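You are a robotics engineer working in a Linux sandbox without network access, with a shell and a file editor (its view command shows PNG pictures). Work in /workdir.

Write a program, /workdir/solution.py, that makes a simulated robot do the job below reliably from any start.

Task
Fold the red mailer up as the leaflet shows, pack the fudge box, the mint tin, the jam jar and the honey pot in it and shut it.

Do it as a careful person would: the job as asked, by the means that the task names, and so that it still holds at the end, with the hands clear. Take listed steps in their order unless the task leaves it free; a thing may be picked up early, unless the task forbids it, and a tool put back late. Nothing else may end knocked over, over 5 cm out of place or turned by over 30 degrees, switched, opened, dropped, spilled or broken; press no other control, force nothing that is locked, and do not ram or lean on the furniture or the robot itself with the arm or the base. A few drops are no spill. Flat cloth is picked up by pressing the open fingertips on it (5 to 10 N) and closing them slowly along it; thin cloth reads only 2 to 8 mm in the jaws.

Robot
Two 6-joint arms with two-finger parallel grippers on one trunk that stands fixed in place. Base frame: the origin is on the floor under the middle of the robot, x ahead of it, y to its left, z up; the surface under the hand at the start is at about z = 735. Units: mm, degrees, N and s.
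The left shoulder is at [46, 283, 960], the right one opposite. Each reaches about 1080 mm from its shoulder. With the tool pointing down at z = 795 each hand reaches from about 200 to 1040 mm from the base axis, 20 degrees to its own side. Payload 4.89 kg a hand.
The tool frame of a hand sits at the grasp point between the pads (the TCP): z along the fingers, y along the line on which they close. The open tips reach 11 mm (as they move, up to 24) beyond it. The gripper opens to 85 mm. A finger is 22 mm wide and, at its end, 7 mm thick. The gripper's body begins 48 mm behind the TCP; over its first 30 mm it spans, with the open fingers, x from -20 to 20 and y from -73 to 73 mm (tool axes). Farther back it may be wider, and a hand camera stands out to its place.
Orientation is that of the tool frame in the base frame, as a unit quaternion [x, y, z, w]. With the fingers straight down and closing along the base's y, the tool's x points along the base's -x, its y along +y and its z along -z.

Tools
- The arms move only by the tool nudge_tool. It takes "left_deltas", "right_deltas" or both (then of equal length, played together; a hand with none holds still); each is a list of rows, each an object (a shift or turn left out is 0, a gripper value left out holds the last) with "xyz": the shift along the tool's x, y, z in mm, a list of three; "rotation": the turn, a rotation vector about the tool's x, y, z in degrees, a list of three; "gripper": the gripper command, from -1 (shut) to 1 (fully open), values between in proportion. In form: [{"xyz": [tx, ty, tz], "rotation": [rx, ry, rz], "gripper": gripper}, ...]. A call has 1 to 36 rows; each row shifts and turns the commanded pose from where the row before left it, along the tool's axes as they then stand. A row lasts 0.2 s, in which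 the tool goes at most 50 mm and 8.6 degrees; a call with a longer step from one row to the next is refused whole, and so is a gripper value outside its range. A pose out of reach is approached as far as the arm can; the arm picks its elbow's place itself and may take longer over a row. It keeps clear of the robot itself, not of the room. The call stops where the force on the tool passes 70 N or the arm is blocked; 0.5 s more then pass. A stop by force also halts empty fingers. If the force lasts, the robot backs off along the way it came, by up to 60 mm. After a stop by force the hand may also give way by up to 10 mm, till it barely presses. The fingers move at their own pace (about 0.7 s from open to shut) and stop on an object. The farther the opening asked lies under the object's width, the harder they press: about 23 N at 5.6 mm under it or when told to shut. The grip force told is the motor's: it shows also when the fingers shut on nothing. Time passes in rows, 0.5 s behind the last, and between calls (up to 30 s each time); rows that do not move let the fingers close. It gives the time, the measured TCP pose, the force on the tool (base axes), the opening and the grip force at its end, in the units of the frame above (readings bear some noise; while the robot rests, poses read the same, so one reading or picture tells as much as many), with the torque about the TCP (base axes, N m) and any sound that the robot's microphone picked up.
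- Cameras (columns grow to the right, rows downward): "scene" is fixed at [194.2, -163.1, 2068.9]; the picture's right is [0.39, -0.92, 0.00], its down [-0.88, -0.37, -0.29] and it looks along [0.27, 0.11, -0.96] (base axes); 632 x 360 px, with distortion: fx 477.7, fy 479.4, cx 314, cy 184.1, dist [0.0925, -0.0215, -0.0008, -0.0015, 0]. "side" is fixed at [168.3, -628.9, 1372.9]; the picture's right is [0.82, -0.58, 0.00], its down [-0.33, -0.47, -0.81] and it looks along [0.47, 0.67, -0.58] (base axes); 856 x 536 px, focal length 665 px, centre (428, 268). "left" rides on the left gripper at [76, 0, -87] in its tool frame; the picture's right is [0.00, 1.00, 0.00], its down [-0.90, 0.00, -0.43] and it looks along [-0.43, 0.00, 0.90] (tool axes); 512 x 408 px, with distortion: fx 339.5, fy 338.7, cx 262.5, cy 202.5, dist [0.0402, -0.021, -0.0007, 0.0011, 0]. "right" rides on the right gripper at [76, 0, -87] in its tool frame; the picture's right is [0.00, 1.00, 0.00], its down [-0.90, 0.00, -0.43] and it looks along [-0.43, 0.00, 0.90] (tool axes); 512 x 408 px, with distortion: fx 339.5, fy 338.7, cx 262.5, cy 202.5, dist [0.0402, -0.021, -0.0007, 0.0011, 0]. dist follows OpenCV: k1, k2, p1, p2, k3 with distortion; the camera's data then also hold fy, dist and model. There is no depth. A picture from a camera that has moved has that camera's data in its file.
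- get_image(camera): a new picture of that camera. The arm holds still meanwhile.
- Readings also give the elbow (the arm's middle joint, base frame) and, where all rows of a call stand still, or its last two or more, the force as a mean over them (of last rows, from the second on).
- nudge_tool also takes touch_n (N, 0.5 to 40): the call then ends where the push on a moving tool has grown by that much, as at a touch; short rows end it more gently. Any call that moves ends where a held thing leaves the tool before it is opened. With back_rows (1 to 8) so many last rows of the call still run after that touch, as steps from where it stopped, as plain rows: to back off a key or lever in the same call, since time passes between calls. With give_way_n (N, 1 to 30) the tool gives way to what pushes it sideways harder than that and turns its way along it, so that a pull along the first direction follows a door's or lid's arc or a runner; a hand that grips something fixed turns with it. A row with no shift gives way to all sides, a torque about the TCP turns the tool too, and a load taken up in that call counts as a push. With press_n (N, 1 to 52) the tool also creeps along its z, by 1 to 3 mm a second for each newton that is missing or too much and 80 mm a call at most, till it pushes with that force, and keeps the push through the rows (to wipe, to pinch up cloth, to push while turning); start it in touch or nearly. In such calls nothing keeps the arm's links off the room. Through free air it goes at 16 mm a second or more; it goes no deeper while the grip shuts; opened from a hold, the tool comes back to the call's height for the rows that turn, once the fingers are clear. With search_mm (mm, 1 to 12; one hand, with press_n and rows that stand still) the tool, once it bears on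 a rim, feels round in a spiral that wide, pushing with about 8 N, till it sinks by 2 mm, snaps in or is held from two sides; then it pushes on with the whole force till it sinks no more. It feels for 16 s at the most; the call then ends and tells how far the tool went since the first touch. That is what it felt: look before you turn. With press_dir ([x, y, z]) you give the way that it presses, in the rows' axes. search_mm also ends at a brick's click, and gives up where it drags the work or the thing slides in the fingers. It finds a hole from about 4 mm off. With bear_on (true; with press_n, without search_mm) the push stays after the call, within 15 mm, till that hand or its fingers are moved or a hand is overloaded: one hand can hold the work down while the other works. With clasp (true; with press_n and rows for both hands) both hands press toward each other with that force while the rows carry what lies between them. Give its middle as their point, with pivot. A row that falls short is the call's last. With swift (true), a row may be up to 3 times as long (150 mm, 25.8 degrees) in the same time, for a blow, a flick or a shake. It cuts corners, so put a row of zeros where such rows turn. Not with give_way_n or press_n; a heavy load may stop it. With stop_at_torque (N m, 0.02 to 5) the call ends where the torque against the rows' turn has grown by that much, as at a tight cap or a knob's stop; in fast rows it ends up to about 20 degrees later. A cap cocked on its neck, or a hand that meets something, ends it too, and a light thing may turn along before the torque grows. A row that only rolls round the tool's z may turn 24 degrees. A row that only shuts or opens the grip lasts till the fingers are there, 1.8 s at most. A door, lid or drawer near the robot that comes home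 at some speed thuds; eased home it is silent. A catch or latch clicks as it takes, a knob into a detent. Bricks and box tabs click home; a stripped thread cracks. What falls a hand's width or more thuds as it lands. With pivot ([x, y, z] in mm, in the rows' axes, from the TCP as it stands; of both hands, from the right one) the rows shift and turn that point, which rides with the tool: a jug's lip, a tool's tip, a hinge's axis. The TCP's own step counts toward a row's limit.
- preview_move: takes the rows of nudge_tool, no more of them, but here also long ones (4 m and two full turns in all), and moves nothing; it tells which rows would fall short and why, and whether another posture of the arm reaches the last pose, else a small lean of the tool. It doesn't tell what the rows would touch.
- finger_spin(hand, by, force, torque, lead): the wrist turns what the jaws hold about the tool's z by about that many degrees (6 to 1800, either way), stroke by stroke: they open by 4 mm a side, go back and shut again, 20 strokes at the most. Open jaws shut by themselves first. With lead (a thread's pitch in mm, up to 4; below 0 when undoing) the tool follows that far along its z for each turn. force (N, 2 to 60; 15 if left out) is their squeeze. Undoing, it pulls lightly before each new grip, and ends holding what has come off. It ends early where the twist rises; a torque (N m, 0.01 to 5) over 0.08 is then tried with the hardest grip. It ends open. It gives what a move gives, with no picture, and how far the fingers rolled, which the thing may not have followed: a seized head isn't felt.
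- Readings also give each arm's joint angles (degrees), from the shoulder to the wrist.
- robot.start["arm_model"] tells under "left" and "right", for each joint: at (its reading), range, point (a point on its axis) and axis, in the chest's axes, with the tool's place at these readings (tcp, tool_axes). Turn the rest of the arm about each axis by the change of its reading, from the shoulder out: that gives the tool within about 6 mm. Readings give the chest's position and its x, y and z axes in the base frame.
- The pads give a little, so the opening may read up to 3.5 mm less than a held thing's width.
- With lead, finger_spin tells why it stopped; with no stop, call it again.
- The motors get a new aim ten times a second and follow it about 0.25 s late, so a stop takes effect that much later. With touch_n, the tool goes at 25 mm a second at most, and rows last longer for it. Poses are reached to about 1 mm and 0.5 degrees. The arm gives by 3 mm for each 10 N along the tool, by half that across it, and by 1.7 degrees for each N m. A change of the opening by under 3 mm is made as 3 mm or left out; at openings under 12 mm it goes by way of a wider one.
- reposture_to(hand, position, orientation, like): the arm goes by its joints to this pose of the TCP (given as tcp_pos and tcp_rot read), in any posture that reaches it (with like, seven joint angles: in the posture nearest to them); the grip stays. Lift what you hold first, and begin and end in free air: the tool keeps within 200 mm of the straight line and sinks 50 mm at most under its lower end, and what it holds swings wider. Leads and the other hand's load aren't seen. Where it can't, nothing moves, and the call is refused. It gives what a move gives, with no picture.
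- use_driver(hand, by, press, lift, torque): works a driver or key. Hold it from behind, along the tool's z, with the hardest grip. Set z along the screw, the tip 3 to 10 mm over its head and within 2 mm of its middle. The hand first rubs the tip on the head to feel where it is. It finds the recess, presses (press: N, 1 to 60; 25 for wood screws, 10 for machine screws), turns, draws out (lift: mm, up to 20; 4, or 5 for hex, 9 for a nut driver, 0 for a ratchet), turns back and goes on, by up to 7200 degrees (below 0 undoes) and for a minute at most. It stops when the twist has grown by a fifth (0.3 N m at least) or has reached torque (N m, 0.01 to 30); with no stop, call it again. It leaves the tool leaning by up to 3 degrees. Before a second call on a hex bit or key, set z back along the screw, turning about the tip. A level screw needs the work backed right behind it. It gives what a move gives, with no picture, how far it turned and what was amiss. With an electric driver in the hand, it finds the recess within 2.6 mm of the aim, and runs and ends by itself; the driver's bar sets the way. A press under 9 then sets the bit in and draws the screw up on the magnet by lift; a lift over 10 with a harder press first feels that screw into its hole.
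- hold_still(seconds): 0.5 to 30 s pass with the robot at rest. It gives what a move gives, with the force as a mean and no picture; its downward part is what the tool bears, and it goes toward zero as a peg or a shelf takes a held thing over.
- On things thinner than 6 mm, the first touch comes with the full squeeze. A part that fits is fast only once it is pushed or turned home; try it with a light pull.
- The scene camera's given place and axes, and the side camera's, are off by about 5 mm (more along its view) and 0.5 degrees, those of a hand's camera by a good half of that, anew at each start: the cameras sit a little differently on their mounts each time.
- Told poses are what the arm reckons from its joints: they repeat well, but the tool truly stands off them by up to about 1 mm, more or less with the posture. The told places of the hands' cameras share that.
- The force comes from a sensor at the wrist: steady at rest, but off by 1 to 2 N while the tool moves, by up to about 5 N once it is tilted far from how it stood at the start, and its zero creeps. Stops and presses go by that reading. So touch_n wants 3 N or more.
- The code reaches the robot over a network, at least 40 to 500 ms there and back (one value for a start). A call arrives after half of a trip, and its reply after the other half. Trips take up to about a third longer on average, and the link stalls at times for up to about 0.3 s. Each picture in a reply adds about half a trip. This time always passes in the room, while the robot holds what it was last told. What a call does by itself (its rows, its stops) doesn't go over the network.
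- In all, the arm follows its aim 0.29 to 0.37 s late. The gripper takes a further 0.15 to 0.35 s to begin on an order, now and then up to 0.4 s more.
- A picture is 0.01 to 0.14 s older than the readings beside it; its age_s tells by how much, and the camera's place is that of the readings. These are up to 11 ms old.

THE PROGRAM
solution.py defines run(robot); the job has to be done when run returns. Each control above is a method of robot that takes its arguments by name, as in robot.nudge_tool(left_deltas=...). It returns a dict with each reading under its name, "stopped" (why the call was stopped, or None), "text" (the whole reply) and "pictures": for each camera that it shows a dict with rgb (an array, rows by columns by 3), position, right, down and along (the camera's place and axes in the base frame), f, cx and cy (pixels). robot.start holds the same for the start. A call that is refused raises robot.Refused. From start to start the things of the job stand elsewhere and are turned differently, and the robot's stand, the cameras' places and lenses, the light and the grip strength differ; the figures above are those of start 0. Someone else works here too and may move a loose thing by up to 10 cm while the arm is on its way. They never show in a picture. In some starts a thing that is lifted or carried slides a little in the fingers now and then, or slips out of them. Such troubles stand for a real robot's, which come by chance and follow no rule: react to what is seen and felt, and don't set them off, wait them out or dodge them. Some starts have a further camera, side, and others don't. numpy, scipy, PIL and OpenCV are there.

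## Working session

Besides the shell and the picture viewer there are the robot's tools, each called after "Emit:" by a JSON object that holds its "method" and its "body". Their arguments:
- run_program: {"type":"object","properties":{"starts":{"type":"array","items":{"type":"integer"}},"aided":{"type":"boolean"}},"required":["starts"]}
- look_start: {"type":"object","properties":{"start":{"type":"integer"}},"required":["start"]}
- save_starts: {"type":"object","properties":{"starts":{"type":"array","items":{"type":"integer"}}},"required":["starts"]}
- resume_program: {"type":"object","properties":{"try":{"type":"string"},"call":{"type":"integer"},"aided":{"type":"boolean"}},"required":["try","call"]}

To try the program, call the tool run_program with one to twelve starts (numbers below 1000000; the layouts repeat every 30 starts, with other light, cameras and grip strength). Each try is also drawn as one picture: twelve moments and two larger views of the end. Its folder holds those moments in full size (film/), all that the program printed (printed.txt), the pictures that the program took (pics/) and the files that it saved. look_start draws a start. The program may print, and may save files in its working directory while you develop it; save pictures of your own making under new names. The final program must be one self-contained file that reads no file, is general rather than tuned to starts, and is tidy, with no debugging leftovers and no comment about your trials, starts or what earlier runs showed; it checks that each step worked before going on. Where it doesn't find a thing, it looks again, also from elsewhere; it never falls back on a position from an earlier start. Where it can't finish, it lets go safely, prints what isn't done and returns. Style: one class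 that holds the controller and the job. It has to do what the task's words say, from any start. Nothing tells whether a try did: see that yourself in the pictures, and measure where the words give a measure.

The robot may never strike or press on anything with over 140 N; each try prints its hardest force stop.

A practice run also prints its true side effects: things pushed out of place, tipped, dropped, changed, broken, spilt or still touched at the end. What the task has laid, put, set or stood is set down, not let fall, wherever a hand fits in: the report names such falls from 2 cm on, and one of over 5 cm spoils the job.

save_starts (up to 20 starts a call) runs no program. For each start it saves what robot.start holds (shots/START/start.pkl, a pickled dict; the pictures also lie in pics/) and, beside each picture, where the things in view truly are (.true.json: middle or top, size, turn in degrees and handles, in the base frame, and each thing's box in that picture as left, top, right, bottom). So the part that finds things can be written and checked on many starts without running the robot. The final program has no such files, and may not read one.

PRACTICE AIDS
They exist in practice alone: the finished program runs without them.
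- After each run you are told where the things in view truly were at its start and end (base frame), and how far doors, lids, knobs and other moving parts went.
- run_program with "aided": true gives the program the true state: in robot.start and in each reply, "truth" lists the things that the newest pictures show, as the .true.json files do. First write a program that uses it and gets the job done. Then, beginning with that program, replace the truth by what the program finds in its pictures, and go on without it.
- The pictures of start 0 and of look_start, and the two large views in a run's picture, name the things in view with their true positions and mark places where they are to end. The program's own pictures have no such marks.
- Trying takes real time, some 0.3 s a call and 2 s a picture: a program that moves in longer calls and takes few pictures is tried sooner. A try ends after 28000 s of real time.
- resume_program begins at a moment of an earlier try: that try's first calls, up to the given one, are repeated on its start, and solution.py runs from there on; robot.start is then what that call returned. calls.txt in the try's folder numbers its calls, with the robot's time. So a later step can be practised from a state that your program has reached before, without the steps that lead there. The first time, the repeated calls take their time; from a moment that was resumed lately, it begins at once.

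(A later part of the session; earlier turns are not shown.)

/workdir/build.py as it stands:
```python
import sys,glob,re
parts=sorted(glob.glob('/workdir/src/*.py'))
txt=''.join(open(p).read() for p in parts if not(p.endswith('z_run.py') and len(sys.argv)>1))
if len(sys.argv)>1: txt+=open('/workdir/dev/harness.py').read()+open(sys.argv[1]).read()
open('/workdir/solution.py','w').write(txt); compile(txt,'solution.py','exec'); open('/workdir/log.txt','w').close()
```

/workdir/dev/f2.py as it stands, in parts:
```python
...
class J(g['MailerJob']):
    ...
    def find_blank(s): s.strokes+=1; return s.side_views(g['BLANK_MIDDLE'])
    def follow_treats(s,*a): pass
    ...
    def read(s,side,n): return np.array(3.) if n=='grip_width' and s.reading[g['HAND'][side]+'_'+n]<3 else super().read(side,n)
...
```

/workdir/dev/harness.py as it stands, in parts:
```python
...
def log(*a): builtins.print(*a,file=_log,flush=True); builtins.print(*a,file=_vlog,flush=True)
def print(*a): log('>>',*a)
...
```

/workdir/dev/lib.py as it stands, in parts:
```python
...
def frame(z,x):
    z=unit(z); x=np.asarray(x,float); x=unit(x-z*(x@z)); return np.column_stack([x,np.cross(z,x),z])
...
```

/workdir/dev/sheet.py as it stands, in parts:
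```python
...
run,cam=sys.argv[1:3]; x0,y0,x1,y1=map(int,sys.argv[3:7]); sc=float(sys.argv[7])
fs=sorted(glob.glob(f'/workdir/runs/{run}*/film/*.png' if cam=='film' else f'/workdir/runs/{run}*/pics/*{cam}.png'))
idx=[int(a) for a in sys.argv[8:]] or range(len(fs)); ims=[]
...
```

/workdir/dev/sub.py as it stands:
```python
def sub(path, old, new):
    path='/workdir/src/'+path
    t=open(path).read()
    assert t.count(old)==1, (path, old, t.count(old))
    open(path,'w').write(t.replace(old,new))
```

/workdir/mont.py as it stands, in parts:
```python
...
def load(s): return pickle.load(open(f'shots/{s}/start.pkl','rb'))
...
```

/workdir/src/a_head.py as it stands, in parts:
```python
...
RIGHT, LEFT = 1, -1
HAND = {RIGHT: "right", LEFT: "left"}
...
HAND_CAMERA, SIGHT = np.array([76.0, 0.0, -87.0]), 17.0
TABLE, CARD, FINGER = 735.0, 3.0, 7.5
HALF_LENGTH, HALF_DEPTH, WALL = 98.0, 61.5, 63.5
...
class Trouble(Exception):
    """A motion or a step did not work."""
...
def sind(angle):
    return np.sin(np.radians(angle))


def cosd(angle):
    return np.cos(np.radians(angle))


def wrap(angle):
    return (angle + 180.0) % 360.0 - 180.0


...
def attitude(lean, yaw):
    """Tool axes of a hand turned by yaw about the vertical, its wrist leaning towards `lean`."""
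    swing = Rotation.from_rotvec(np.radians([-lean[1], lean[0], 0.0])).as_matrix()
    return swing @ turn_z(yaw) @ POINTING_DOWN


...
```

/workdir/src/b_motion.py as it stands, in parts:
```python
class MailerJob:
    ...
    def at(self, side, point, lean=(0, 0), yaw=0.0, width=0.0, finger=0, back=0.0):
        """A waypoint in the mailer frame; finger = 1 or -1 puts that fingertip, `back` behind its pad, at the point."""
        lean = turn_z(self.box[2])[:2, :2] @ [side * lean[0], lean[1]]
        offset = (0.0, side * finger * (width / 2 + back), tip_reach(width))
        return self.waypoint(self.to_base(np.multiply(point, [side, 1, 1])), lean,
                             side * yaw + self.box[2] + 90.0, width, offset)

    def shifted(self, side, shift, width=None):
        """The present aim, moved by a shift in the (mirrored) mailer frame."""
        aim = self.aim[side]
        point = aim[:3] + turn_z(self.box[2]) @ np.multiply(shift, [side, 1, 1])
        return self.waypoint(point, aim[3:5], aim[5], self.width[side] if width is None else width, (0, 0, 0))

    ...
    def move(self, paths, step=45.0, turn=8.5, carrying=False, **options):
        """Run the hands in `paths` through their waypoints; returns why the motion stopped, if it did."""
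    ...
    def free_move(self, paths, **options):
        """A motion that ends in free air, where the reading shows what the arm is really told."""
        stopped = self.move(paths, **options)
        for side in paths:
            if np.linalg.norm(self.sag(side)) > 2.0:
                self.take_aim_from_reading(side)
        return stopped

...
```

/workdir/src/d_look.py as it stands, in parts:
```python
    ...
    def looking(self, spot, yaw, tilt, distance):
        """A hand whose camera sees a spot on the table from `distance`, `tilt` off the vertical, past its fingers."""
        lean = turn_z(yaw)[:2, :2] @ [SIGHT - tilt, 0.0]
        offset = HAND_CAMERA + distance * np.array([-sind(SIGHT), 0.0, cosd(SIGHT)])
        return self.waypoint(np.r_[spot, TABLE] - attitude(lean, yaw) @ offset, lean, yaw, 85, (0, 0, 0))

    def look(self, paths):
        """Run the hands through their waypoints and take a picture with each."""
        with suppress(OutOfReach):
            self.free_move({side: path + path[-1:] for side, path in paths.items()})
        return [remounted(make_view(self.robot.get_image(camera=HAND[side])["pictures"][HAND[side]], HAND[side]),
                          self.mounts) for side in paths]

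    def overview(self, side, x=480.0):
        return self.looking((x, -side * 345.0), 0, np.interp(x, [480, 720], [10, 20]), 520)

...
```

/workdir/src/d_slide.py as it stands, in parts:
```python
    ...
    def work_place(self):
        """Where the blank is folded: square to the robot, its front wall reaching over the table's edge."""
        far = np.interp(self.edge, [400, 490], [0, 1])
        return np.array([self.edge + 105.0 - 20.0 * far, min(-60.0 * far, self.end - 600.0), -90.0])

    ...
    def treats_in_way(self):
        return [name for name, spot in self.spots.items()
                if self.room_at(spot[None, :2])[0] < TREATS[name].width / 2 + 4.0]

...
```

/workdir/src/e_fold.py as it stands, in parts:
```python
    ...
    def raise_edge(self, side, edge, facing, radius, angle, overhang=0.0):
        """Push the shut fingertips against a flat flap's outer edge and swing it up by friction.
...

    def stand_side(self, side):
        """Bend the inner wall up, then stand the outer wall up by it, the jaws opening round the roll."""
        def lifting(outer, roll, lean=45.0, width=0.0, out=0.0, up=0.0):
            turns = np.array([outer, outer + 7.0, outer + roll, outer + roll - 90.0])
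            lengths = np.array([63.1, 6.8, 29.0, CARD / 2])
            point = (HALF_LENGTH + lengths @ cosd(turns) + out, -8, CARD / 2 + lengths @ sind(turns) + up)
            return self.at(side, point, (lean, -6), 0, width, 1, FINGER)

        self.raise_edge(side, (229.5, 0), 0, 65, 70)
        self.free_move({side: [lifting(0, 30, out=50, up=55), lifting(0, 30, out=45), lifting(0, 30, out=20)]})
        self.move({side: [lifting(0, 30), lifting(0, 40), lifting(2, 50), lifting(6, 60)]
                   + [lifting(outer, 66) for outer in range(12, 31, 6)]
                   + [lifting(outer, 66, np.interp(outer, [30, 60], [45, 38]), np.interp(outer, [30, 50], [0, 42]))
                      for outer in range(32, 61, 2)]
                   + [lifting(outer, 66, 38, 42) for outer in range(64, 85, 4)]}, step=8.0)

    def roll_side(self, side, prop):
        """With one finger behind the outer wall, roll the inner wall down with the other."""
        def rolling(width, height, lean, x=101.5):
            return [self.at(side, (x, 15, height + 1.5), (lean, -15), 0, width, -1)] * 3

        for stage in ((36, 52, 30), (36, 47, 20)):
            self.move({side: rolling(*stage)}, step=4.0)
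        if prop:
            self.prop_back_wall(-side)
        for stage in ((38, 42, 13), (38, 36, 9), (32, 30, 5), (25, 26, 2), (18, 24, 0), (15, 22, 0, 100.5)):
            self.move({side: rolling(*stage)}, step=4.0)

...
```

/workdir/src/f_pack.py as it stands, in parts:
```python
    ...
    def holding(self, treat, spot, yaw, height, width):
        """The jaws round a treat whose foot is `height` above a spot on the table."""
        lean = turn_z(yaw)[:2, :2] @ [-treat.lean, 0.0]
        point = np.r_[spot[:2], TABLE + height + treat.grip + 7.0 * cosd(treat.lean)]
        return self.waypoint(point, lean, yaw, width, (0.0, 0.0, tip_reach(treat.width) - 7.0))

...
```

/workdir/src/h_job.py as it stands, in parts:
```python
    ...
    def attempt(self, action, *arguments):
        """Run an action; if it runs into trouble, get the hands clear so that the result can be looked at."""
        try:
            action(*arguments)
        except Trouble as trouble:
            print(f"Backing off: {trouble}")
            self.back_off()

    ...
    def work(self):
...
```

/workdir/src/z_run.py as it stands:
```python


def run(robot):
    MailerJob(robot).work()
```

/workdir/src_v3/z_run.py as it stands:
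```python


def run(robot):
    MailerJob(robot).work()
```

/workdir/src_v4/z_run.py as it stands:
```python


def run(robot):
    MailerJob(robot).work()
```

View /workdir/runs/064_start99/film.png

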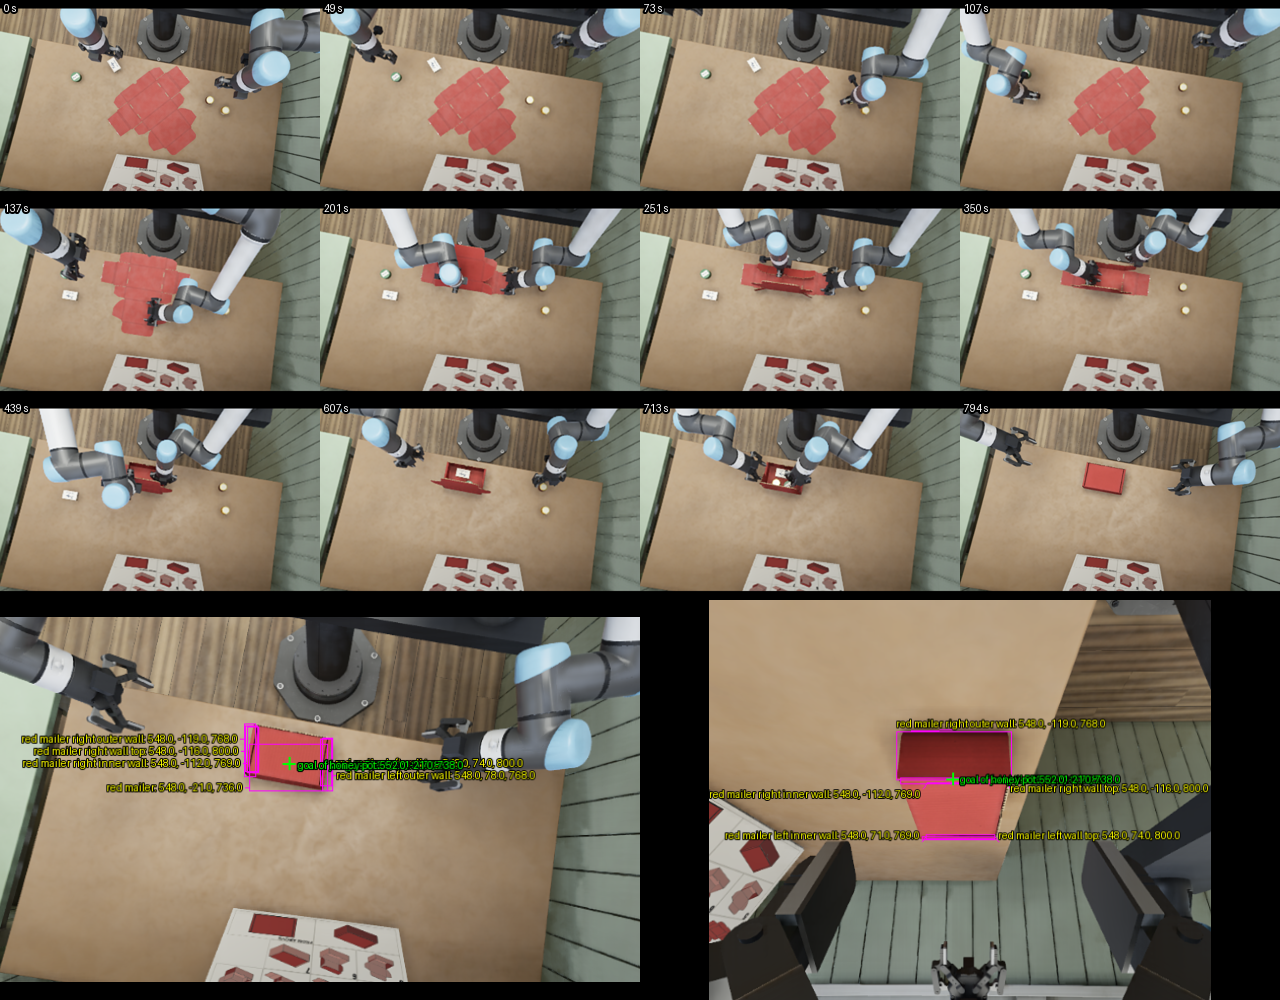

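```bash
cd /workdir && ls runs/064_start99 runs/064_start99/film; ls runs/064_start99/pics | tail -20; cat runs/064_start*/printed.txt | sort | uniq -c; cat mont.py
```

```text
runs/064_start99:
calls.txt
film
film.png
pics
printed.txt
solution.py

runs/064_start99/film:
00_0s.png
01_49s.png
02_73s.png
03_107s.png
04_137s.png
05_201s.png
06_251s.png
07_350s.png
08_439s.png
09_607s.png
10_713s.png
11_794s.png
328_left.json
328_left.png
339_left.json
339_left.png
342_right.json
342_right.png
343_left.json
343_left.png
355_right.json
355_right.png
356_left.json
356_left.png
368_right.json
368_right.png
369_left.json
369_left.png
393_right.json
393_right.png
394_left.json
394_left.png
     12 The mailer is folded, packed and shut.
import pickle,cv2,numpy as np,json,glob
def load(s): return pickle.load(open(f'shots/{s}/start.pkl','rb'))
if __name__=='__main__':
  for k in range(3):
    ims=[]
    for s in range(k*10,k*10+10):
        d=load(s); im=cv2.resize(d['pictures']['scene']['rgb'],(632,360))[:,:,::-1].copy()
        cv2.putText(im,str(s),(5,25),0,1,(0,255,255),2); ims.append(im)
    ims+= [np.zeros_like(ims[0])]*2
    cv2.imwrite(f'm{k}.png',np.vstack([np.hstack(ims[i:i+3]) for i in range(0,12,3)]))
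  for s in range(30):
    d=load(s)
    th={}
    for f in glob.glob(f'shots/{s}/pics/*.true.json'):
        for t in json.load(open(f))['things']: th[t['name']]=t
    print(s,{k:v['rgb'].shape[:2] for k,v in d['pictures'].items()},d['left_tcp_pos'],d['right_tcp_pos'])
    for n,t in th.items():
        if 'size' in t: print('    ',n,t.get('centre',t.get('top')),t['size'],t['yaw'])
```

```bash
cd /workdir && cat > dev/ends.py <<'EOF'
"""ends.py RUN: for each start, the last single look into the box, the last low view and the final film frame."""
import sys,glob,cv2,numpy as np,re
tiles=[]
for d in sorted(glob.glob(f'runs/{sys.argv[1]}_start*'),key=lambda s:int(s.split('start')[1])):
    ps=sorted(glob.glob(d+'/pics/*.png'),key=lambda p:int(p.split('/')[-1].split('_')[0]))
    ps=[p for p in ps if re.search(r'_(left|right)\.png',p)]
    n=[int(p.split('/')[-1].split('_')[0]) for p in ps]
    single=[p for p,k in zip(ps,n) if k-1 not in n and k+1 not in n]
    a=cv2.imread(single[-1]); h,w=a.shape[:2]; a=cv2.resize(a[int(.08*h):int(.68*h),int(.22*w):int(.78*w)],(220,188))
    b=cv2.imread(ps[-1]); h,w=b.shape[:2]; b=cv2.resize(b[int(.0*h):int(.7*h),int(.2*w):int(.8*w)],(200,188))
    f=sorted(glob.glob(d+'/film/*.png'))[-1]; c=cv2.resize(cv2.imread(f),(330,188))
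    t=np.hstack([a,b,c]); cv2.putText(t,d.split('start')[1],(4,22),0,.8,(0,255,255),2); tiles.append(t)
tiles+=[np.zeros_like(tiles[0])]*(len(tiles)%2)
cv2.imwrite('v0.png',np.vstack([np.hstack(tiles[i:i+2]) for i in range(0,len(tiles),2)]))
EOF
python3 dev/ends.py 064
```

```text
(no output)
```

View /workdir/v0.png

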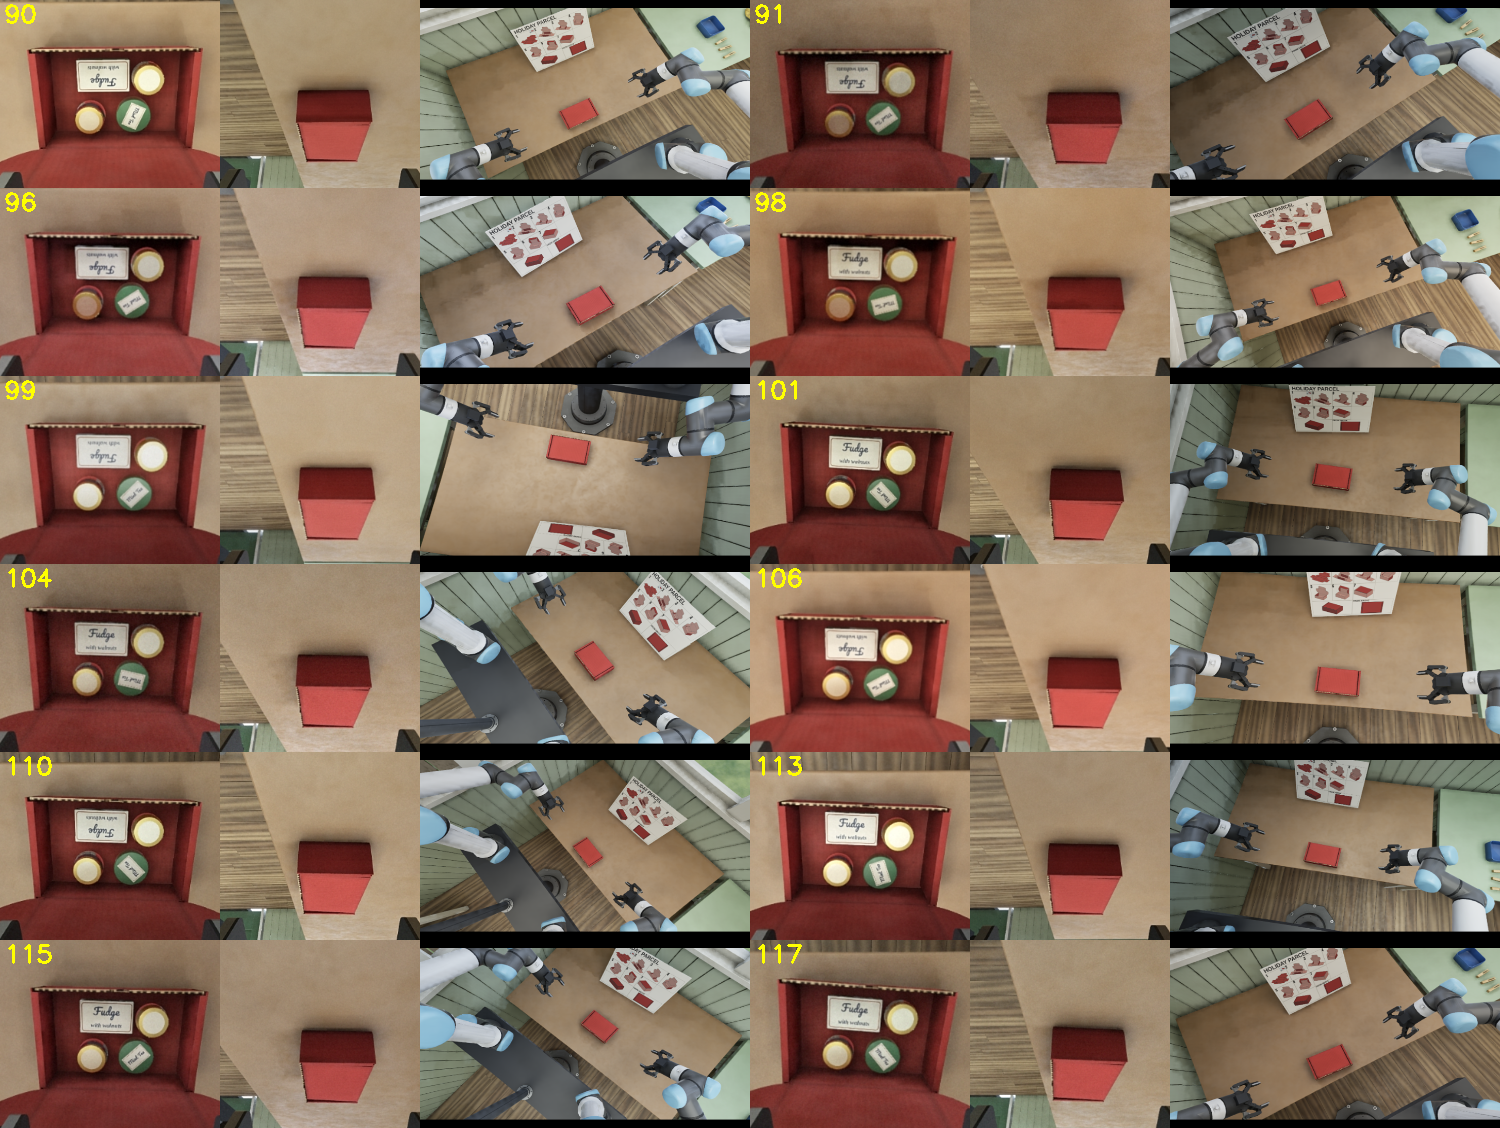

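```bash
cd /workdir && cp solution.py dev/final_064.py && rm -rf src_v5 && cp -r src src_v5 && ls dev | tr '\n' ' '; ls runs | head -30 | tr '\n' ' '; ls *.png pics 2>/dev/null | head -20; find . -iname '*leaf*' | head
```

```text
__pycache__ col.py ends.py f2.py fake.py final_064.py harness.py lib.py mont58.py pre_tidy.py sheet.py shots.py state.py sub.py top.py util.py v1.py v2.py v3.py v4.py x0.py x1.py x2.py x3.py x4.py x5.py x6.py x7.py x8.py 003_start25 004_start23 005_start23 006_start23 007_start23 008_start23 009_start23 010_start23 011_start23 012_start23 013_start23 014_start23 015_start23 016_start23 017_start23 018_start23 019_start23 020_start23 021_start23 022_start23 023_start23 024_start23 025_start23 026_start23 027_start23 028_start23 029_start23 030_start23 031_start23 032_start23 m0.png
m1.png
m2.png
mosaic_clean.png
v0.png
v1.png

pics:
```

```bash
cd /workdir && ls runs/003_start25 runs/003_start25/pics | head -40 | tr '\n' ' '; python3 - <<'EOF'
import cv2,glob,numpy as np
# the picture with the most leaflet in it
best=[]
for p in glob.glob('runs/003_start25/pics/*.png')+glob.glob('runs/004_start23/pics/*.png'):
    im=cv2.imread(p).astype(int); w=((im.min(2)>170)&(im.max(2)-im.min(2)<30)).mean(); best.append((w,p))
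print(sorted(best)[-6:])
EOF
```

```text
runs/003_start25: calls.txt film film.png pics printed.txt solution.py  runs/003_start25/pics: 000_left.json 000_left.png 000_right.json 000_right.png 000_scene.json 000_scene.png 000_side.json 000_side.png 003_left.json 003_left.png 007_left.json 007_left.png 009_left.json 009_left.png 012_left.json 012_left.png 015_left.json 015_left.png 020_left.json 020_left.png 023_left.json 023_left.png 026_left.json 026_left.png 030_left.json 030_left.png 034_left.json 034_left.png 037_left.json 037_left.png 046_left.json [(np.float64(0.008884803921568627), 'runs/003_start25/pics/000_right.png'), (np.float64(0.009468826593137254), 'runs/004_start23/pics/000_right.png'), (np.float64(0.050228551336146274), 'runs/003_start25/pics/000_scene.png'), (np.float64(0.062047292545710266), 'runs/004_start23/pics/000_scene.png'), (np.float64(0.09361704910029293), 'runs/004_start23/pics/000_side.png'), (np.float64(0.09746608662295997), 'runs/003_start25/pics/000_side.png')]
```

```bash
cd /workdir && python3 - <<'EOF'
import cv2,glob,numpy as np,json
best=[]
for p in glob.glob('runs/00[3-9]_*/pics/*.png')+glob.glob('runs/064_*/pics/00[0-9]_*.png')+glob.glob('shots/*/pics/*side.png'):
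    im=cv2.imread(p).astype(int); w=((im.min(2)>150)&(im.max(2)-im.min(2)<35)).sum(); best.append((int(w),p))
print(sorted(best)[-12:])
EOF
```

```text
[(77363, 'shots/25/pics/000_side.png'), (81022, 'runs/064_start106/pics/000_side.png'), (82953, 'runs/064_start96/pics/000_side.png'), (85237, 'shots/19/pics/000_side.png'), (85412, 'runs/064_start115/pics/000_side.png'), (85796, 'shots/9/pics/000_side.png'), (88252, 'runs/064_start117/pics/000_side.png'), (94000, 'shots/1/pics/000_side.png'), (98249, 'shots/6/pics/000_side.png'), (103062, 'runs/064_start104/pics/000_side.png'), (106022, 'runs/064_start90/pics/000_side.png'), (115955, 'shots/21/pics/000_side.png')]
```

View /workdir/runs/003_start25/pics/000_side.png

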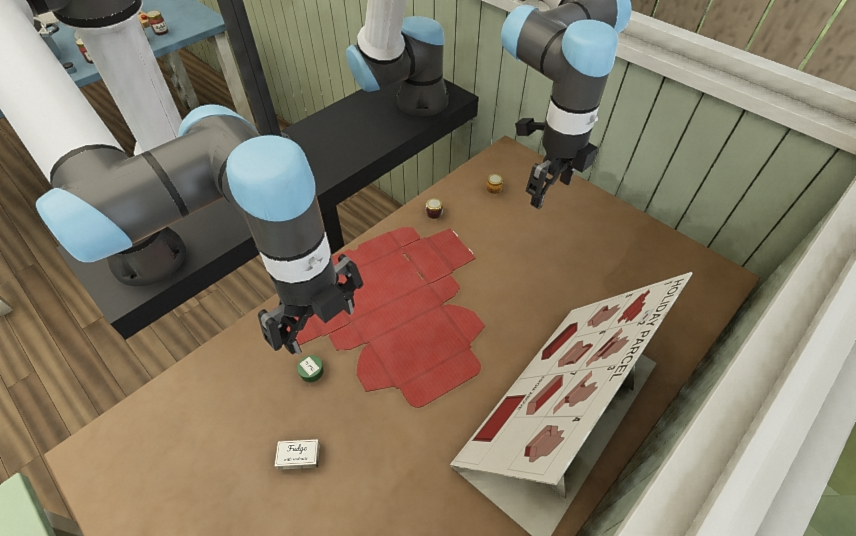

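```bash
cd /workdir && cat > dev/x9.py <<'EOF'
def experiment(j):
    j.verbose=False
    j.move({d:[j.overview(d)] for d in HAND})
    for y in (90,-90):
        offset = HAND_CAMERA
        R=attitude((-35,0),180.0*0)
        pose=j.looking((960,y),180 if False else 0,52,330)
        j.look({LEFT:[pose]})
    j.look({LEFT:[j.looking((980,0),0,50,450)]})
EOF
python3 build.py dev/x9.py; grep -n "def looking" -A6 src/d_look.py; for f in runs/00[12]* runs/00[3-5]*; do echo $f $(ls $f/pics | wc -l); done; ls shots/0/pics; python3 -c "
import json;d=json.load(open('shots/0/pics/000_scene.true.json'));print([(t['name'],t.get('centre')) for t in d['things']][:30])"
```

```text
4:    def looking(self, spot, yaw, tilt, distance):
5-        """A hand whose camera sees a spot on the table from `distance`, `tilt` off the vertical, past its fingers."""
6-        lean = turn_z(yaw)[:2, :2] @ [SIGHT - tilt, 0.0]
7-        offset = HAND_CAMERA + distance * np.array([-sind(SIGHT), 0.0, cosd(SIGHT)])
8-        return self.waypoint(np.r_[spot, TABLE] - attitude(lean, yaw) @ offset, lean, yaw, 85, (0, 0, 0))
9-
10-    def look(self, paths):
runs/00[12]* 0
runs/003_start25 38
runs/004_start23 8
runs/005_start23 36
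000_left.json
000_left.png
000_left.true.json
000_right.json
000_right.png
000_right.true.json
000_scene.json
000_scene.png
000_scene.true.json
000_side.json
000_side.png
000_side.true.json
[('red mailer', [537.0, -25.0, 736.0]), ('fudge box', [611.0, -328.0, 746.0]), ('red mailer inside', None), ('mint tin', [505.0, -269.0, 747.0]), ('jam jar', [706.0, 338.0, 753.0]), ('honey pot', [602.0, 253.0, 753.0]), ('red mailer left lid wing', [624.0, 172.0, 736.0]), ('red mailer left back ear', [540.0, 127.0, 736.0]), ('red mailer lid', [687.0, 82.0, 736.0]), ('red mailer tuck flap', [758.0, 132.0, 736.0]), ('red mailer back wall', [613.0, 29.0, 736.0]), ('red mailer left wall top', [441.0, 109.0, 736.0]), ('red mailer left inner wall', [421.0, 137.0, 736.0]), ('red mailer left outer wall', [461.0, 80.0, 736.0]), ('red mailer right inner wall', [652.0, -188.0, 736.0]), ('red mailer right wall top', [632.0, -160.0, 736.0])]ls: cannot access 'runs/00[12]*/pics': No such file or directory
```

```bash
cd /workdir && cat > dev/x9.py <<'EOF'
def experiment(j):
    j.verbose=False
    j.move({d:[j.overview(d)] for d in HAND})
    j.look({LEFT:[j.looking((1040,0),0,50,470)]})
EOF
python3 build.py dev/x9.py
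```

```text
(no output)
```

Emit:
{"method": "run_program", "body": {"starts": [0], "aided": true}}

```text
start 0: the program ran to its end; ended at 6 s after 3 calls; force stops 0; side effects: none; picture: runs/065_start0/film.png
truly, at the start (base frame, mm): red mailer middle [537.0, -25.0, 736.0], turned -55.0 degrees; fudge box middle [611.0, -328.0, 746.0], turned -150.0 degrees; red mailer inside top [540.0, -23.0, 738.0], turned -55.0 degrees; mint tin middle [505.0, -269.0, 747.0], turned -69.0 degrees; jam jar middle [706.0, 338.0, 753.0], turned -12.0 degrees; honey pot middle [602.0, 253.0, 753.0], turned -37.0 degrees; red mailer left lid wing middle [624.0, 172.0, 736.0], turned to 0.0 degrees (shut 90.0, open 0.0); red mailer left back ear middle [540.0, 127.0, 736.0], turned to 0.0 degrees (shut 90.0, open 0.0); red mailer lid middle [687.0, 82.0, 736.0], turned to -0.0 degrees (shut 90.0, open 0.0); red mailer tuck flap middle [758.0, 132.0, 736.0], turned to -0.0 degrees (shut 90.0, open 0.0); red mailer back wall middle [613.0, 29.0, 736.0], turned to -0.0 degrees (shut 90.0, open 0.0); red mailer left wall top middle [441.0, 109.0, 736.0], turned to 0.0 degrees (shut 90.0, open 0.0); red mailer left inner wall middle [421.0, 137.0, 736.0], turned to 0.0 degrees (shut 90.0, open 0.0); red mailer left outer wall middle [461.0, 80.0, 736.0], turned to 0.0 degrees (shut 90.0, open 0.0); red mailer right inner wall middle [652.0, -188.0, 736.0], turned to 0.0 degrees (shut 90.0, open 0.0); red mailer right wall top middle [632.0, -160.0, 736.0], turned to 0.0 degrees (shut 90.0, open 0.0)
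truly, at the end (base frame, mm): red mailer middle [537.0, -25.0, 736.0], turned -55.0 degrees; fudge box middle [611.0, -328.0, 746.0], turned -150.0 degrees; red mailer inside top [540.0, -23.0, 738.0], turned -55.0 degrees; mint tin middle [505.0, -269.0, 747.0], turned -69.0 degrees; jam jar middle [706.0, 338.0, 753.0], turned -12.0 degrees; honey pot middle [602.0, 253.0, 753.0], turned -37.0 degrees; red mailer right lid wing middle [752.0, -8.0, 736.0], turned to 0.0 degrees (shut 90.0, open 0.0); leaflet middle [989.0, -108.0, 868.0], turned -89.0 degrees; red mailer right back ear middle [682.0, -72.0, 736.0], turned to 0.0 degrees (shut 90.0, open 0.0); red mailer lid middle [687.0, 82.0, 736.0], turned to -0.0 degrees (shut 90.0, open 0.0); red mailer tuck flap middle [758.0, 132.0, 736.0], turned to -0.0 degrees (shut 90.0, open 0.0); red mailer back wall middle [613.0, 29.0, 736.0], turned to -0.0 degrees (shut 90.0, open 0.0); red mailer right outer wall middle [612.0, -131.0, 736.0], turned to 0.0 degrees (shut 90.0, open 0.0); red mailer right wall top middle [632.0, -160.0, 736.0], turned to 0.0 degrees (shut 90.0, open 0.0); red mailer right inner wall middle [652.0, -188.0, 736.0], turned to 0.0 degrees (shut 90.0, open 0.0); red mailer left lid wing middle [624.0, 172.0, 736.0], turned to 0.0 degrees (shut 90.0, open 0.0)
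truly, parts that move: red mailer left lid wing turns from 90 (shut) to 0 (open) degrees: 0 at the start, 0 to 0 on the way, 0 at the end; red mailer left back ear turns from 90 (shut) to 0 (open) degrees: 0 at the start, 0 to 0 on the way, 0 at the end; red mailer lid turns from 90 (shut) to 0 (open) degrees: -0 at the start, -0 to -0 on the way, -0 at the end; red mailer tuck flap turns from 90 (shut) to 0 (open) degrees: -0 at the start, -0 to -0 on the way, -0 at the end; red mailer back wall turns from 90 (shut) to 0 (open) degrees: -0 at the start, -0 to -0 on the way, -0 at the end; red mailer left wall top turns from 90 (shut) to 0 (open) degrees: 0 at the start, 0 to 0 on the way, 0 at the end; red mailer left inner wall turns from 90 (shut) to 0 (open) degrees: 0 at the start, 0 to 0 on the way, 0 at the end; red mailer left outer wall turns from 90 (shut) to 0 (open) degrees: 0 at the start, 0 to 0 on the way, 0 at the end
```

```bash
cd /workdir && cp dev/final_064.py solution.py && python3 -c "
import cv2,glob
p=sorted(glob.glob('runs/065_start0/pics/*left.png'))[-1]; im=cv2.imread(p); cv2.imwrite('v0.png',cv2.resize(im[::-1,::-1],None,fx=2,fy=2,interpolation=cv2.INTER_CUBIC))"
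```

```text
(no output)
```

View /workdir/v0.png

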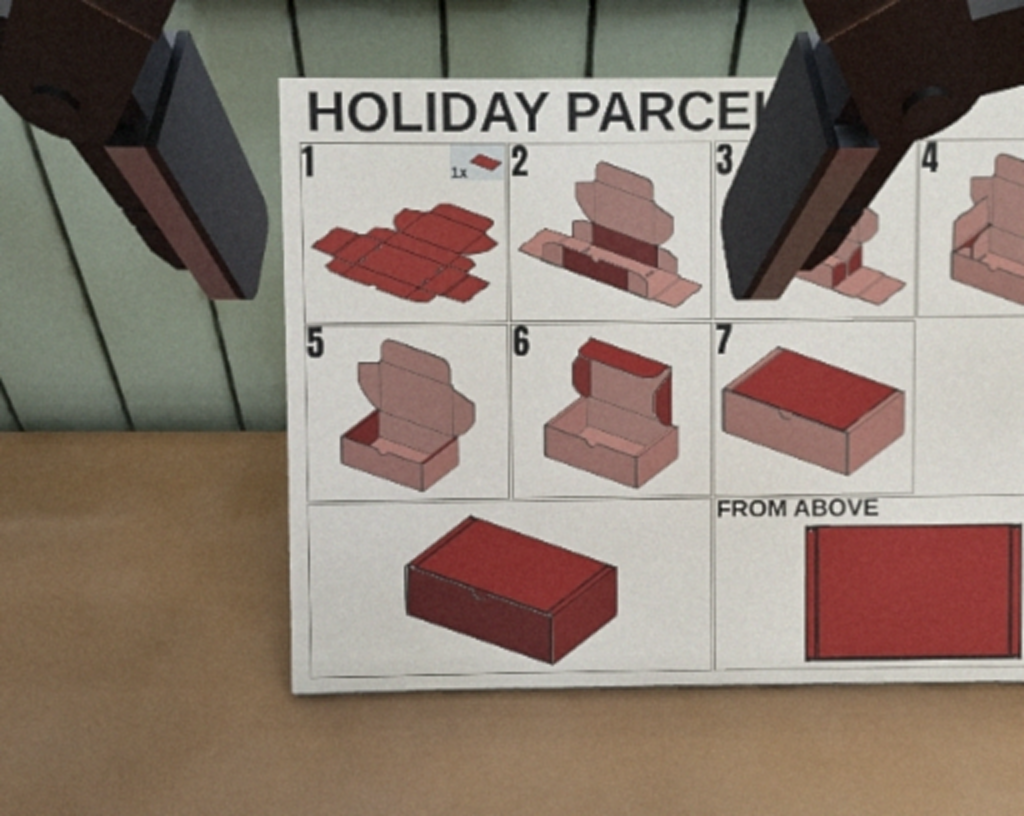

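```bash
cd /workdir && python3 - <<'EOF'
import sys,re; sys.path.insert(0,'dev')
from sub import sub
t=open('src/e_fold.py').read()
a=t.index('    def stand_side(self, side):'); b=t.index('    def roll_side(self')
t=t[:a]+'''    def stand_side(self, side):
        """Bend the inner wall up, then stand the outer wall up by it, the jaws opening round the roll.

        A strip that is already partly folded is taken up where it stands.
        """
        def lifting(outer, roll, out=0.0, up=0.0):
            turns = outer + np.array([0.0, 7.0, max(roll, rolled), max(roll, rolled) - 90.0])
            lengths = np.array([63.1, 6.8, 29.0, CARD / 2])
            point = (HALF_LENGTH + lengths @ cosd(turns) + out, -8, CARD / 2 + lengths @ sind(turns) + up)
            lean, width = np.interp(outer, [30, 60], [45, 38]), np.interp(outer, [30, 50], [0, 42])
            return self.at(side, point, (lean, -6), 0, width, 1, FINGER)

        stood = min(self.angles["outer", side], 70.0)
        rolled = min(self.angles["top", side] + self.angles["inner", side], 100.0)
        if stood + rolled < 20.0:
            self.raise_edge(side, (229.5, 0), 0, 65, 70)
        stages = [(0, 30), (0, 40), (2, 50), (6, 60)]
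        stages += [(outer, 66) for outer in (*range(12, 31, 6), *range(32, 61, 2), *range(64, 85, 4))]
        stages = [(outer, roll) for outer, roll in stages if outer > stood - 10.0]
        self.free_move({side: [lifting(*stages[0], out, up) for out, up in ((50, 55), (45, 0), (20, 0))]})
        self.move({side: [lifting(*stage) for stage in stages]}, step=8.0)

'''+t[b:]
open('src/e_fold.py','w').write(t)
import json,glob
L={}
for st in range(30):
    for f in glob.glob(f'shots/{st}/pics/*.true.json'):
        for th in json.load(open(f))['things']:
            if th['name']=='red mailer': L[tuple(int(round(v)) for v in th['centre'][:2])]=st
open('dev/x10.py','w').write('LAYOUT='+repr(L)+'''
def once(j,name,when,skip=0,cond=lambda *a,**k:True):
    """Make the (skip+1)-th fitting call of a method fail, before or after it runs."""
    f=getattr(j,name); n=[0]
    def g(*a,**k):
        hit=cond(*a,**k) and n[0]==skip; n[0]+=bool(cond(*a,**k))
        if hit and when=='before': raise Trouble('injected before '+name)
        r=f(*a,**k)
        if hit: raise Trouble('injected after '+name)
        return r
    setattr(j,name,g)
def short(j,d):
    f=j.line_up_blank; w=j.work_place
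    def g():
        j.work_place=lambda: w()+[d,0,0]; j.edge0=j.edge
        for _ in range(8):
            j.attempt(j.clear_way); j.follow_treats(j.find_blank())
            if j.treats_in_way(): continue
            x,y,t=j.box-j.work_place()
            if abs(x)<10 and abs(y)<15 and abs(wrap(t))<2.5: break
            j.attempt(j.slide_blank)
        j.work_place=w
    j.line_up_blank=g
def drop(j,name,stop,height=None):
    f=j.carry; done=[]
    def g(n,treat,side,stops,floor):
        if n!=name or floor==0 or done: return f(n,treat,side,stops,floor)
        done.append(1); part=list(stops[:stop+1])
        if height: part[-1]=(*part[-1][:2],height)
        j.move({side:[j.holding(treat,*s,0) for s in part]},carrying=True)
        j.move({side:[j.shifted(side,(0,0,0),treat.width+5)]*4}); log('   injected drop',n,stop)
        m=j.move; calls=[]
        def lost(*a,**k):
            j.move=m; return 'the held thing left the tool'
        j.move=lost
        return f(n,treat,side,stops,floor)
    j.carry=g
def experiment(j):
    j.verbose=False
    c=j.things['red mailer']['centre']; st=LAYOUT[min(LAYOUT,key=lambda k:np.hypot(k[0]-c[0],k[1]-c[1]))]; log('layout',st)
    side=lambda s,e,facing,*a,**k: facing==0
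    for f,*a in PLAN(side)[st]: f(j,*a)
    j.work()
PLAN=lambda side:{
 25:[(short,40),(drop,'fudge box',0)],
 23:[(short,55),(drop,'mint tin',0)],
 0:[(once,'seat_tabs','before'),(drop,'jam jar',0)],
 1:[(once,'seat_tabs','before',1),(drop,'honey pot',1)],
 2:[(once,'stand_side','after'),(drop,'fudge box',3)],
 3:[(once,'stand_side','after',1),(drop,'jam jar',3)],
 4:[(once,'raise_edge','after',0,side),(drop,'fudge box',4)],
 6:[(once,'prop_back_wall','after'),(drop,'mint tin',4)],
 9:[(once,'lift_lid','after'),(drop,'jam jar',5)],
 10:[(once,'crease','before',1),(drop,'honey pot',7)],
 12:[(once,'crease','before',0),(once,'crease_tuck','after'),(drop,'mint tin',5)],
 13:[(once,'fold_ear','after',2),(once,'tuck_in','after'),(drop,'honey pot',0,30)],
}
''')
EOF
python3 build.py && python3 dev/f2.py 26,5,25 full | tail -1; python3 build.py dev/x10.py
```

```text
hash c329268a50bf443703fd95720765490f
```

Emit:
{"method": "run_program", "body": {"starts": [145,143,120,121,122,123,124,126,129,130,132,133], "aided": true}}

```text
start 145: the program ran to its end; ended at 1014 s after 434 calls; force stops 0; side effects: none; picture: runs/066_start145/film.png
truly, at the start (base frame, mm): red mailer middle [426.0, -87.0, 736.0], turned -104.0 degrees; fudge box middle [613.0, -439.0, 746.0], turned 48.0 degrees; red mailer inside top [430.0, -88.0, 738.0], turned -104.0 degrees; mint tin middle [496.0, -324.0, 747.0], turned 178.0 degrees; jam jar middle [363.0, 159.0, 753.0], turned 170.0 degrees; honey pot middle [412.0, 335.0, 753.0], turned -172.0 degrees; red mailer left lid wing middle [632.0, -24.0, 736.0], turned to 0.0 degrees (shut 90.0, open 0.0); red mailer left back ear middle [544.0, 10.0, 736.0], turned to 0.0 degrees (shut 90.0, open 0.0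); red mailer left inner wall middle [474.0, 107.0, 736.0], turned to 0.0 degrees (shut 90.0, open 0.0); red mailer left wall top middle [465.0, 73.0, 736.0], turned to 0.0 degrees (shut 90.0, open 0.0); red mailer right lid wing middle [579.0, -238.0, 736.0], turned to 0.0 degrees (shut 90.0, open 0.0); red mailer right back ear middle [486.0, -228.0, 736.0], turned to 0.0 degrees (shut 90.0, open 0.0); red mailer left outer wall middle [457.0, 40.0, 736.0], turned to 0.0 degrees (shut 90.0, open 0.0); red mailer right inner wall middle [378.0, -280.0, 736.0], turned to 0.0 degrees (shut 90.0, open 0.0); red mailer right wall top middle [386.0, -247.0, 736.0], turned to 0.0 degrees (shut 90.0, open 0.0); red mailer right outer wall middle [395.0, -213.0, 736.0], turned to 0.0 degrees (shut 90.0, open 0.0)
truly, at the end (base frame, mm): red mailer middle [584.0, -67.0, 736.0], turned -107.0 degrees; fudge box middle [548.0, -78.0, 749.0], turned 73.0 degrees; red mailer inside top [588.0, -69.0, 738.0], turned -107.0 degrees; mint tin middle [615.0, -53.0, 750.0], turned 117.0 degrees; jam jar middle [599.0, -114.0, 756.0], turned 153.0 degrees; honey pot middle [571.0, -17.0, 756.0], turned 172.0 degrees; red mailer right lid wing middle [555.0, -149.0, 815.0], turned to 92.1 degrees (shut 90.0, open 0.0); red mailer right wall top middle [555.0, -158.0, 800.0], turned to 86.4 degrees (shut 90.0, open 0.0); red mailer tuck flap middle [522.0, -48.0, 860.0], turned to 49.7 degrees (shut 90.0, open 0.0); red mailer right outer wall middle [554.0, -161.0, 768.0], turned to 89.6 degrees (shut 90.0, open 0.0); red mailer right front ear middle [523.0, -148.0, 766.0], turned to 90.0 degrees (shut 90.0, open 0.0); red mailer right inner wall middle [556.0, -155.0, 769.0],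 turned to 92.9 degrees (shut 90.0, open 0.0); red mailer lid middle [594.0, -71.0, 834.0], turned to 54.4 degrees (shut 90.0, open 0.0); red mailer right back ear middle [587.0, -168.0, 766.0], turned to 90.1 degrees (shut 90.0, open 0.0)
truly, parts that move: red mailer left lid wing turns from 90 (shut) to 0 (open) degrees: 0 at the start, -1.6 to 161.5 on the way, 93 at the end; red mailer left back ear turns from 90 (shut) to 0 (open) degrees: 0 at the start, -45.5 to 163.3 on the way, 89.6 at the end; red mailer left inner wall turns from 90 (shut) to 0 (open) degrees: 0 at the start, 0 to 139.1 on the way, 95.6 at the end; red mailer left wall top turns from 90 (shut) to 0 (open) degrees: 0 at the start, -0.6 to 87.7 on the way, 83.4 at the end; red mailer right lid wing turns from 90 (shut) to 0 (open) degrees: 0 at the start, 0 to 159.6 on the way, 92.1 at the end; red mailer right back ear turns from 90 (shut) to 0 (open) degrees: 0 at the start, -45.5 to 163.9 on the way, 90.1 at the end; red mailer left outer wall turns from 90 (shut) to 0 (open) degrees: 0 at the start, -3.2 to 90.5 on the way, 89.6 at the end; red mailer right inner wall turns from 90 (shut) to 0 (open) degrees: 0 at the start, 0 to 138.1 on the way, 92.9 at the end

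start 143: the program ran to its end; ended at 261 s after 127 calls; force stops 0; side effects: none; picture: runs/066_start143/film.png
truly, at the start (base frame, mm): red mailer middle [612.0, -38.0, 736.0], turned -102.0 degrees; fudge box middle [820.0, -294.0, 746.0], turned 84.0 degrees; red mailer inside top [616.0, -39.0, 738.0], turned -102.0 degrees; mint tin middle [570.0, -405.0, 747.0], turned -159.0 degrees; jam jar middle [611.0, 277.0, 753.0], turned 24.0 degrees; honey pot middle [839.0, 176.0, 753.0], turned 43.0 degrees; red mailer left inner wall middle [653.0, 157.0, 736.0], turned to 0.0 degrees (shut 90.0, open 0.0); red mailer left wall top middle [646.0, 123.0, 736.0], turned to 0.0 degrees (shut 90.0, open 0.0); red mailer left outer wall middle [639.0, 89.0, 736.0], turned to 0.0 degrees (shut 90.0, open 0.0); red mailer left front ear middle [548.0, 101.0, 736.0], turned to -0.0 degrees (shut 90.0, open 0.0); red mailer left back ear middle [727.0, 62.0, 736.0], turned to 0.0 degrees (shut 90.0, open 0.0); red mailer right inner wall middle [570.0, -233.0, 736.0], turned to 0.0 degrees (shut 90.0, open 0.0); red mailer right wall top middle [577.0, -199.0, 736.0], turned to 0.0 degrees (shut 90.0, open 0.0); red mailer left lid wing middle [816.0, 31.0, 736.0], turned to 0.0 degrees (shut 90.0, open 0.0); red mailer right back ear middle [676.0, -177.0, 736.0], turned to 0.0 degrees (shut 90.0, open 0.0); red mailer right outer wall middle [584.0, -165.0, 736.0], turned to 0.0 degrees (shut 90.0, open 0.0)
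truly, at the end (base frame, mm): red mailer middle [626.0, -27.0, 737.0], turned -88.0 degrees; fudge box middle [807.0, -336.0, 746.0], turned 90.0 degrees; red mailer inside top [630.0, -27.0, 738.0], turned -88.0 degrees; mint tin middle [566.0, -455.0, 747.0], turned -159.0 degrees; jam jar middle [610.0, 354.0, 753.0], turned 24.0 degrees; honey pot middle [806.0, 235.0, 753.0], turned 43.0 degrees
truly, parts that move: red mailer left inner wall turns from 90 (shut) to 0 (open) degrees: 0 at the start, 0 to 0 on the way, -0 at the end; red mailer left wall top turns from 90 (shut) to 0 (open) degrees: 0 at the start, 0 to 0 on the way, 0 at the end; red mailer left outer wall turns from 90 (shut) to 0 (open) degrees: 0 at the start, 0 to 0 on the way, -0 at the end; red mailer left front ear turns from 90 (shut) to 0 (open) degrees: -0 at the start, -0 to -0 on the way, 0 at the end; red mailer left back ear turns from 90 (shut) to 0 (open) degrees: 0 at the start, 0 to 0.7 on the way, 0.7 at the end; red mailer right inner wall turns from 90 (shut) to 0 (open) degrees: 0 at the start, 0 to 0 on the way, -0 at the end; red mailer right wall top turns from 90 (shut) to 0 (open) degrees: 0 at the start, 0 to 0 on the way, -0 at the end; red mailer left lid wing turns from 90 (shut) to 0 (open) degrees: 0 at the start, 0 to 1.1 on the way, 1.1 at the end

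start 120: the program ran to its end; ended at 691 s after 268 calls; force stops 1, the hardest at 76 N; side effects: none; picture: runs/066_start120/film.png
truly, at the start (base frame, mm): red mailer middle [537.0, -26.0, 736.0], turned -55.0 degrees; fudge box middle [611.0, -328.0, 746.0], turned -150.0 degrees; red mailer inside top [540.0, -23.0, 738.0], turned -55.0 degrees; mint tin middle [504.0, -269.0, 747.0], turned -69.0 degrees; jam jar middle [707.0, 338.0, 753.0], turned -12.0 degrees; honey pot middle [602.0, 253.0, 753.0], turned -37.0 degrees; red mailer right front ear middle [533.0, -179.0, 736.0], turned to -0.0 degrees (shut 90.0, open 0.0); red mailer left lid wing middle [624.0, 172.0, 736.0], turned to 0.0 degrees (shut 90.0, open 0.0); red mailer right inner wall middle [652.0, -188.0, 736.0], turned to 0.0 degrees (shut 90.0, open 0.0); red mailer right wall top middle [632.0, -160.0, 736.0], turned to 0.0 degrees (shut 90.0, open 0.0); red mailer right outer wall middle [612.0, -132.0, 736.0], turned to 0.0 degrees (shut 90.0, open 0.0); red mailer left back ear middle [540.0, 127.0, 736.0], turned to 0.0 degrees (shut 90.0, open 0.0); red mailer front wall middle [461.0, -79.0, 736.0], turned to 0.0 degrees (shut 90.0, open 0.0); red mailer left inner wall middle [421.0, 137.0, 736.0], turned to 0.0 degrees (shut 90.0, open 0.0); red mailer left wall top middle [441.0, 109.0, 736.0], turned to 0.0 degrees (shut 90.0, open 0.0); red mailer lid middle [687.0, 81.0, 736.0], turned to -0.0 degrees (shut 90.0, open 0.0)
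truly, at the end (base frame, mm): red mailer middle [437.0, 97.0, 736.0], turned -93.0 degrees; fudge box middle [690.0, -365.0, 746.0], turned -90.0 degrees; red mailer inside top [441.0, 96.0, 738.0], turned -93.0 degrees; mint tin middle [511.0, -424.0, 747.0], turned -69.0 degrees; jam jar middle [707.0, 338.0, 753.0], turned -12.0 degrees; honey pot middle [601.0, 385.0, 753.0], turned -37.0 degrees; red mailer tuck flap middle [500.0, 94.0, 947.0], turned to 4.8 degrees (shut 90.0, open 0.0); red mailer left lid wing middle [505.0, 204.0, 860.0], turned to 1.3 degrees (shut 90.0, open 0.0); red mailer left inner wall middle [442.0, 211.0, 810.0], turned to 79.3 degrees (shut 90.0, open 0.0); red mailer left wall top middle [443.0, 235.0, 789.0], turned to 14.5 degrees (shut 90.0, open 0.0); red mailer lid middle [500.0, 94.0, 859.0], turned to -1.0 degrees (shut 90.0, open 0.0); red mailer left outer wall middle [442.0, 214.0, 761.0], turned to 51.7 degrees (shut 90.0, open 0.0); red mailer left back ear middle [476.0, 190.0, 767.0], turned to 89.4 degrees (shut 90.0, open 0.0); red mailer left front ear middle [407.0, 193.0, 768.0], turned to 89.1 degrees (shut 90.0, open 0.0); red mailer right lid wing middle [495.0, -17.0, 860.0], turned to 0.2 degrees (shut 90.0, open 0.0)
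truly, parts that move: red mailer right front ear turns from 90 (shut) to 0 (open) degrees: -0 at the start, -34.6 to 169.6 on the way, 95.3 at the end; red mailer left lid wing turns from 90 (shut) to 0 (open) degrees: 0 at the start, -1.7 to 6.3 on the way, 1.3 at the end; red mailer right inner wall turns from 90 (shut) to 0 (open) degrees: 0 at the start, 0 to 0.8 on the way, 0.7 at the end; red mailer right wall top turns from 90 (shut) to 0 (open) degrees: 0 at the start, 0 to 0.6 on the way, 0.5 at the end; red mailer right outer wall turns from 90 (shut) to 0 (open) degrees: 0 at the start, 0 to 0.6 on the way, 0.6 at the end; red mailer left back ear turns from 90 (shut) to 0 (open) degrees: 0 at the start, -49 to 165.4 on the way, 89.4 at the end; red mailer front wall turns from 90 (shut) to 0 (open) degrees: 0 at the start, 0 to 150.2 on the way, 88.3 at the end; red mailer left inner wall turns from 90 (shut) to 0 (open) degrees: 0 at the start, 0 to 139.8 on the way, 79.3 at the end

start 121: the program ran to its end; ended at 655 s after 283 calls; force stops 0; side effects: gift box right roll is still touched; gift box right inner is still touched; picture: runs/066_start121/film.png
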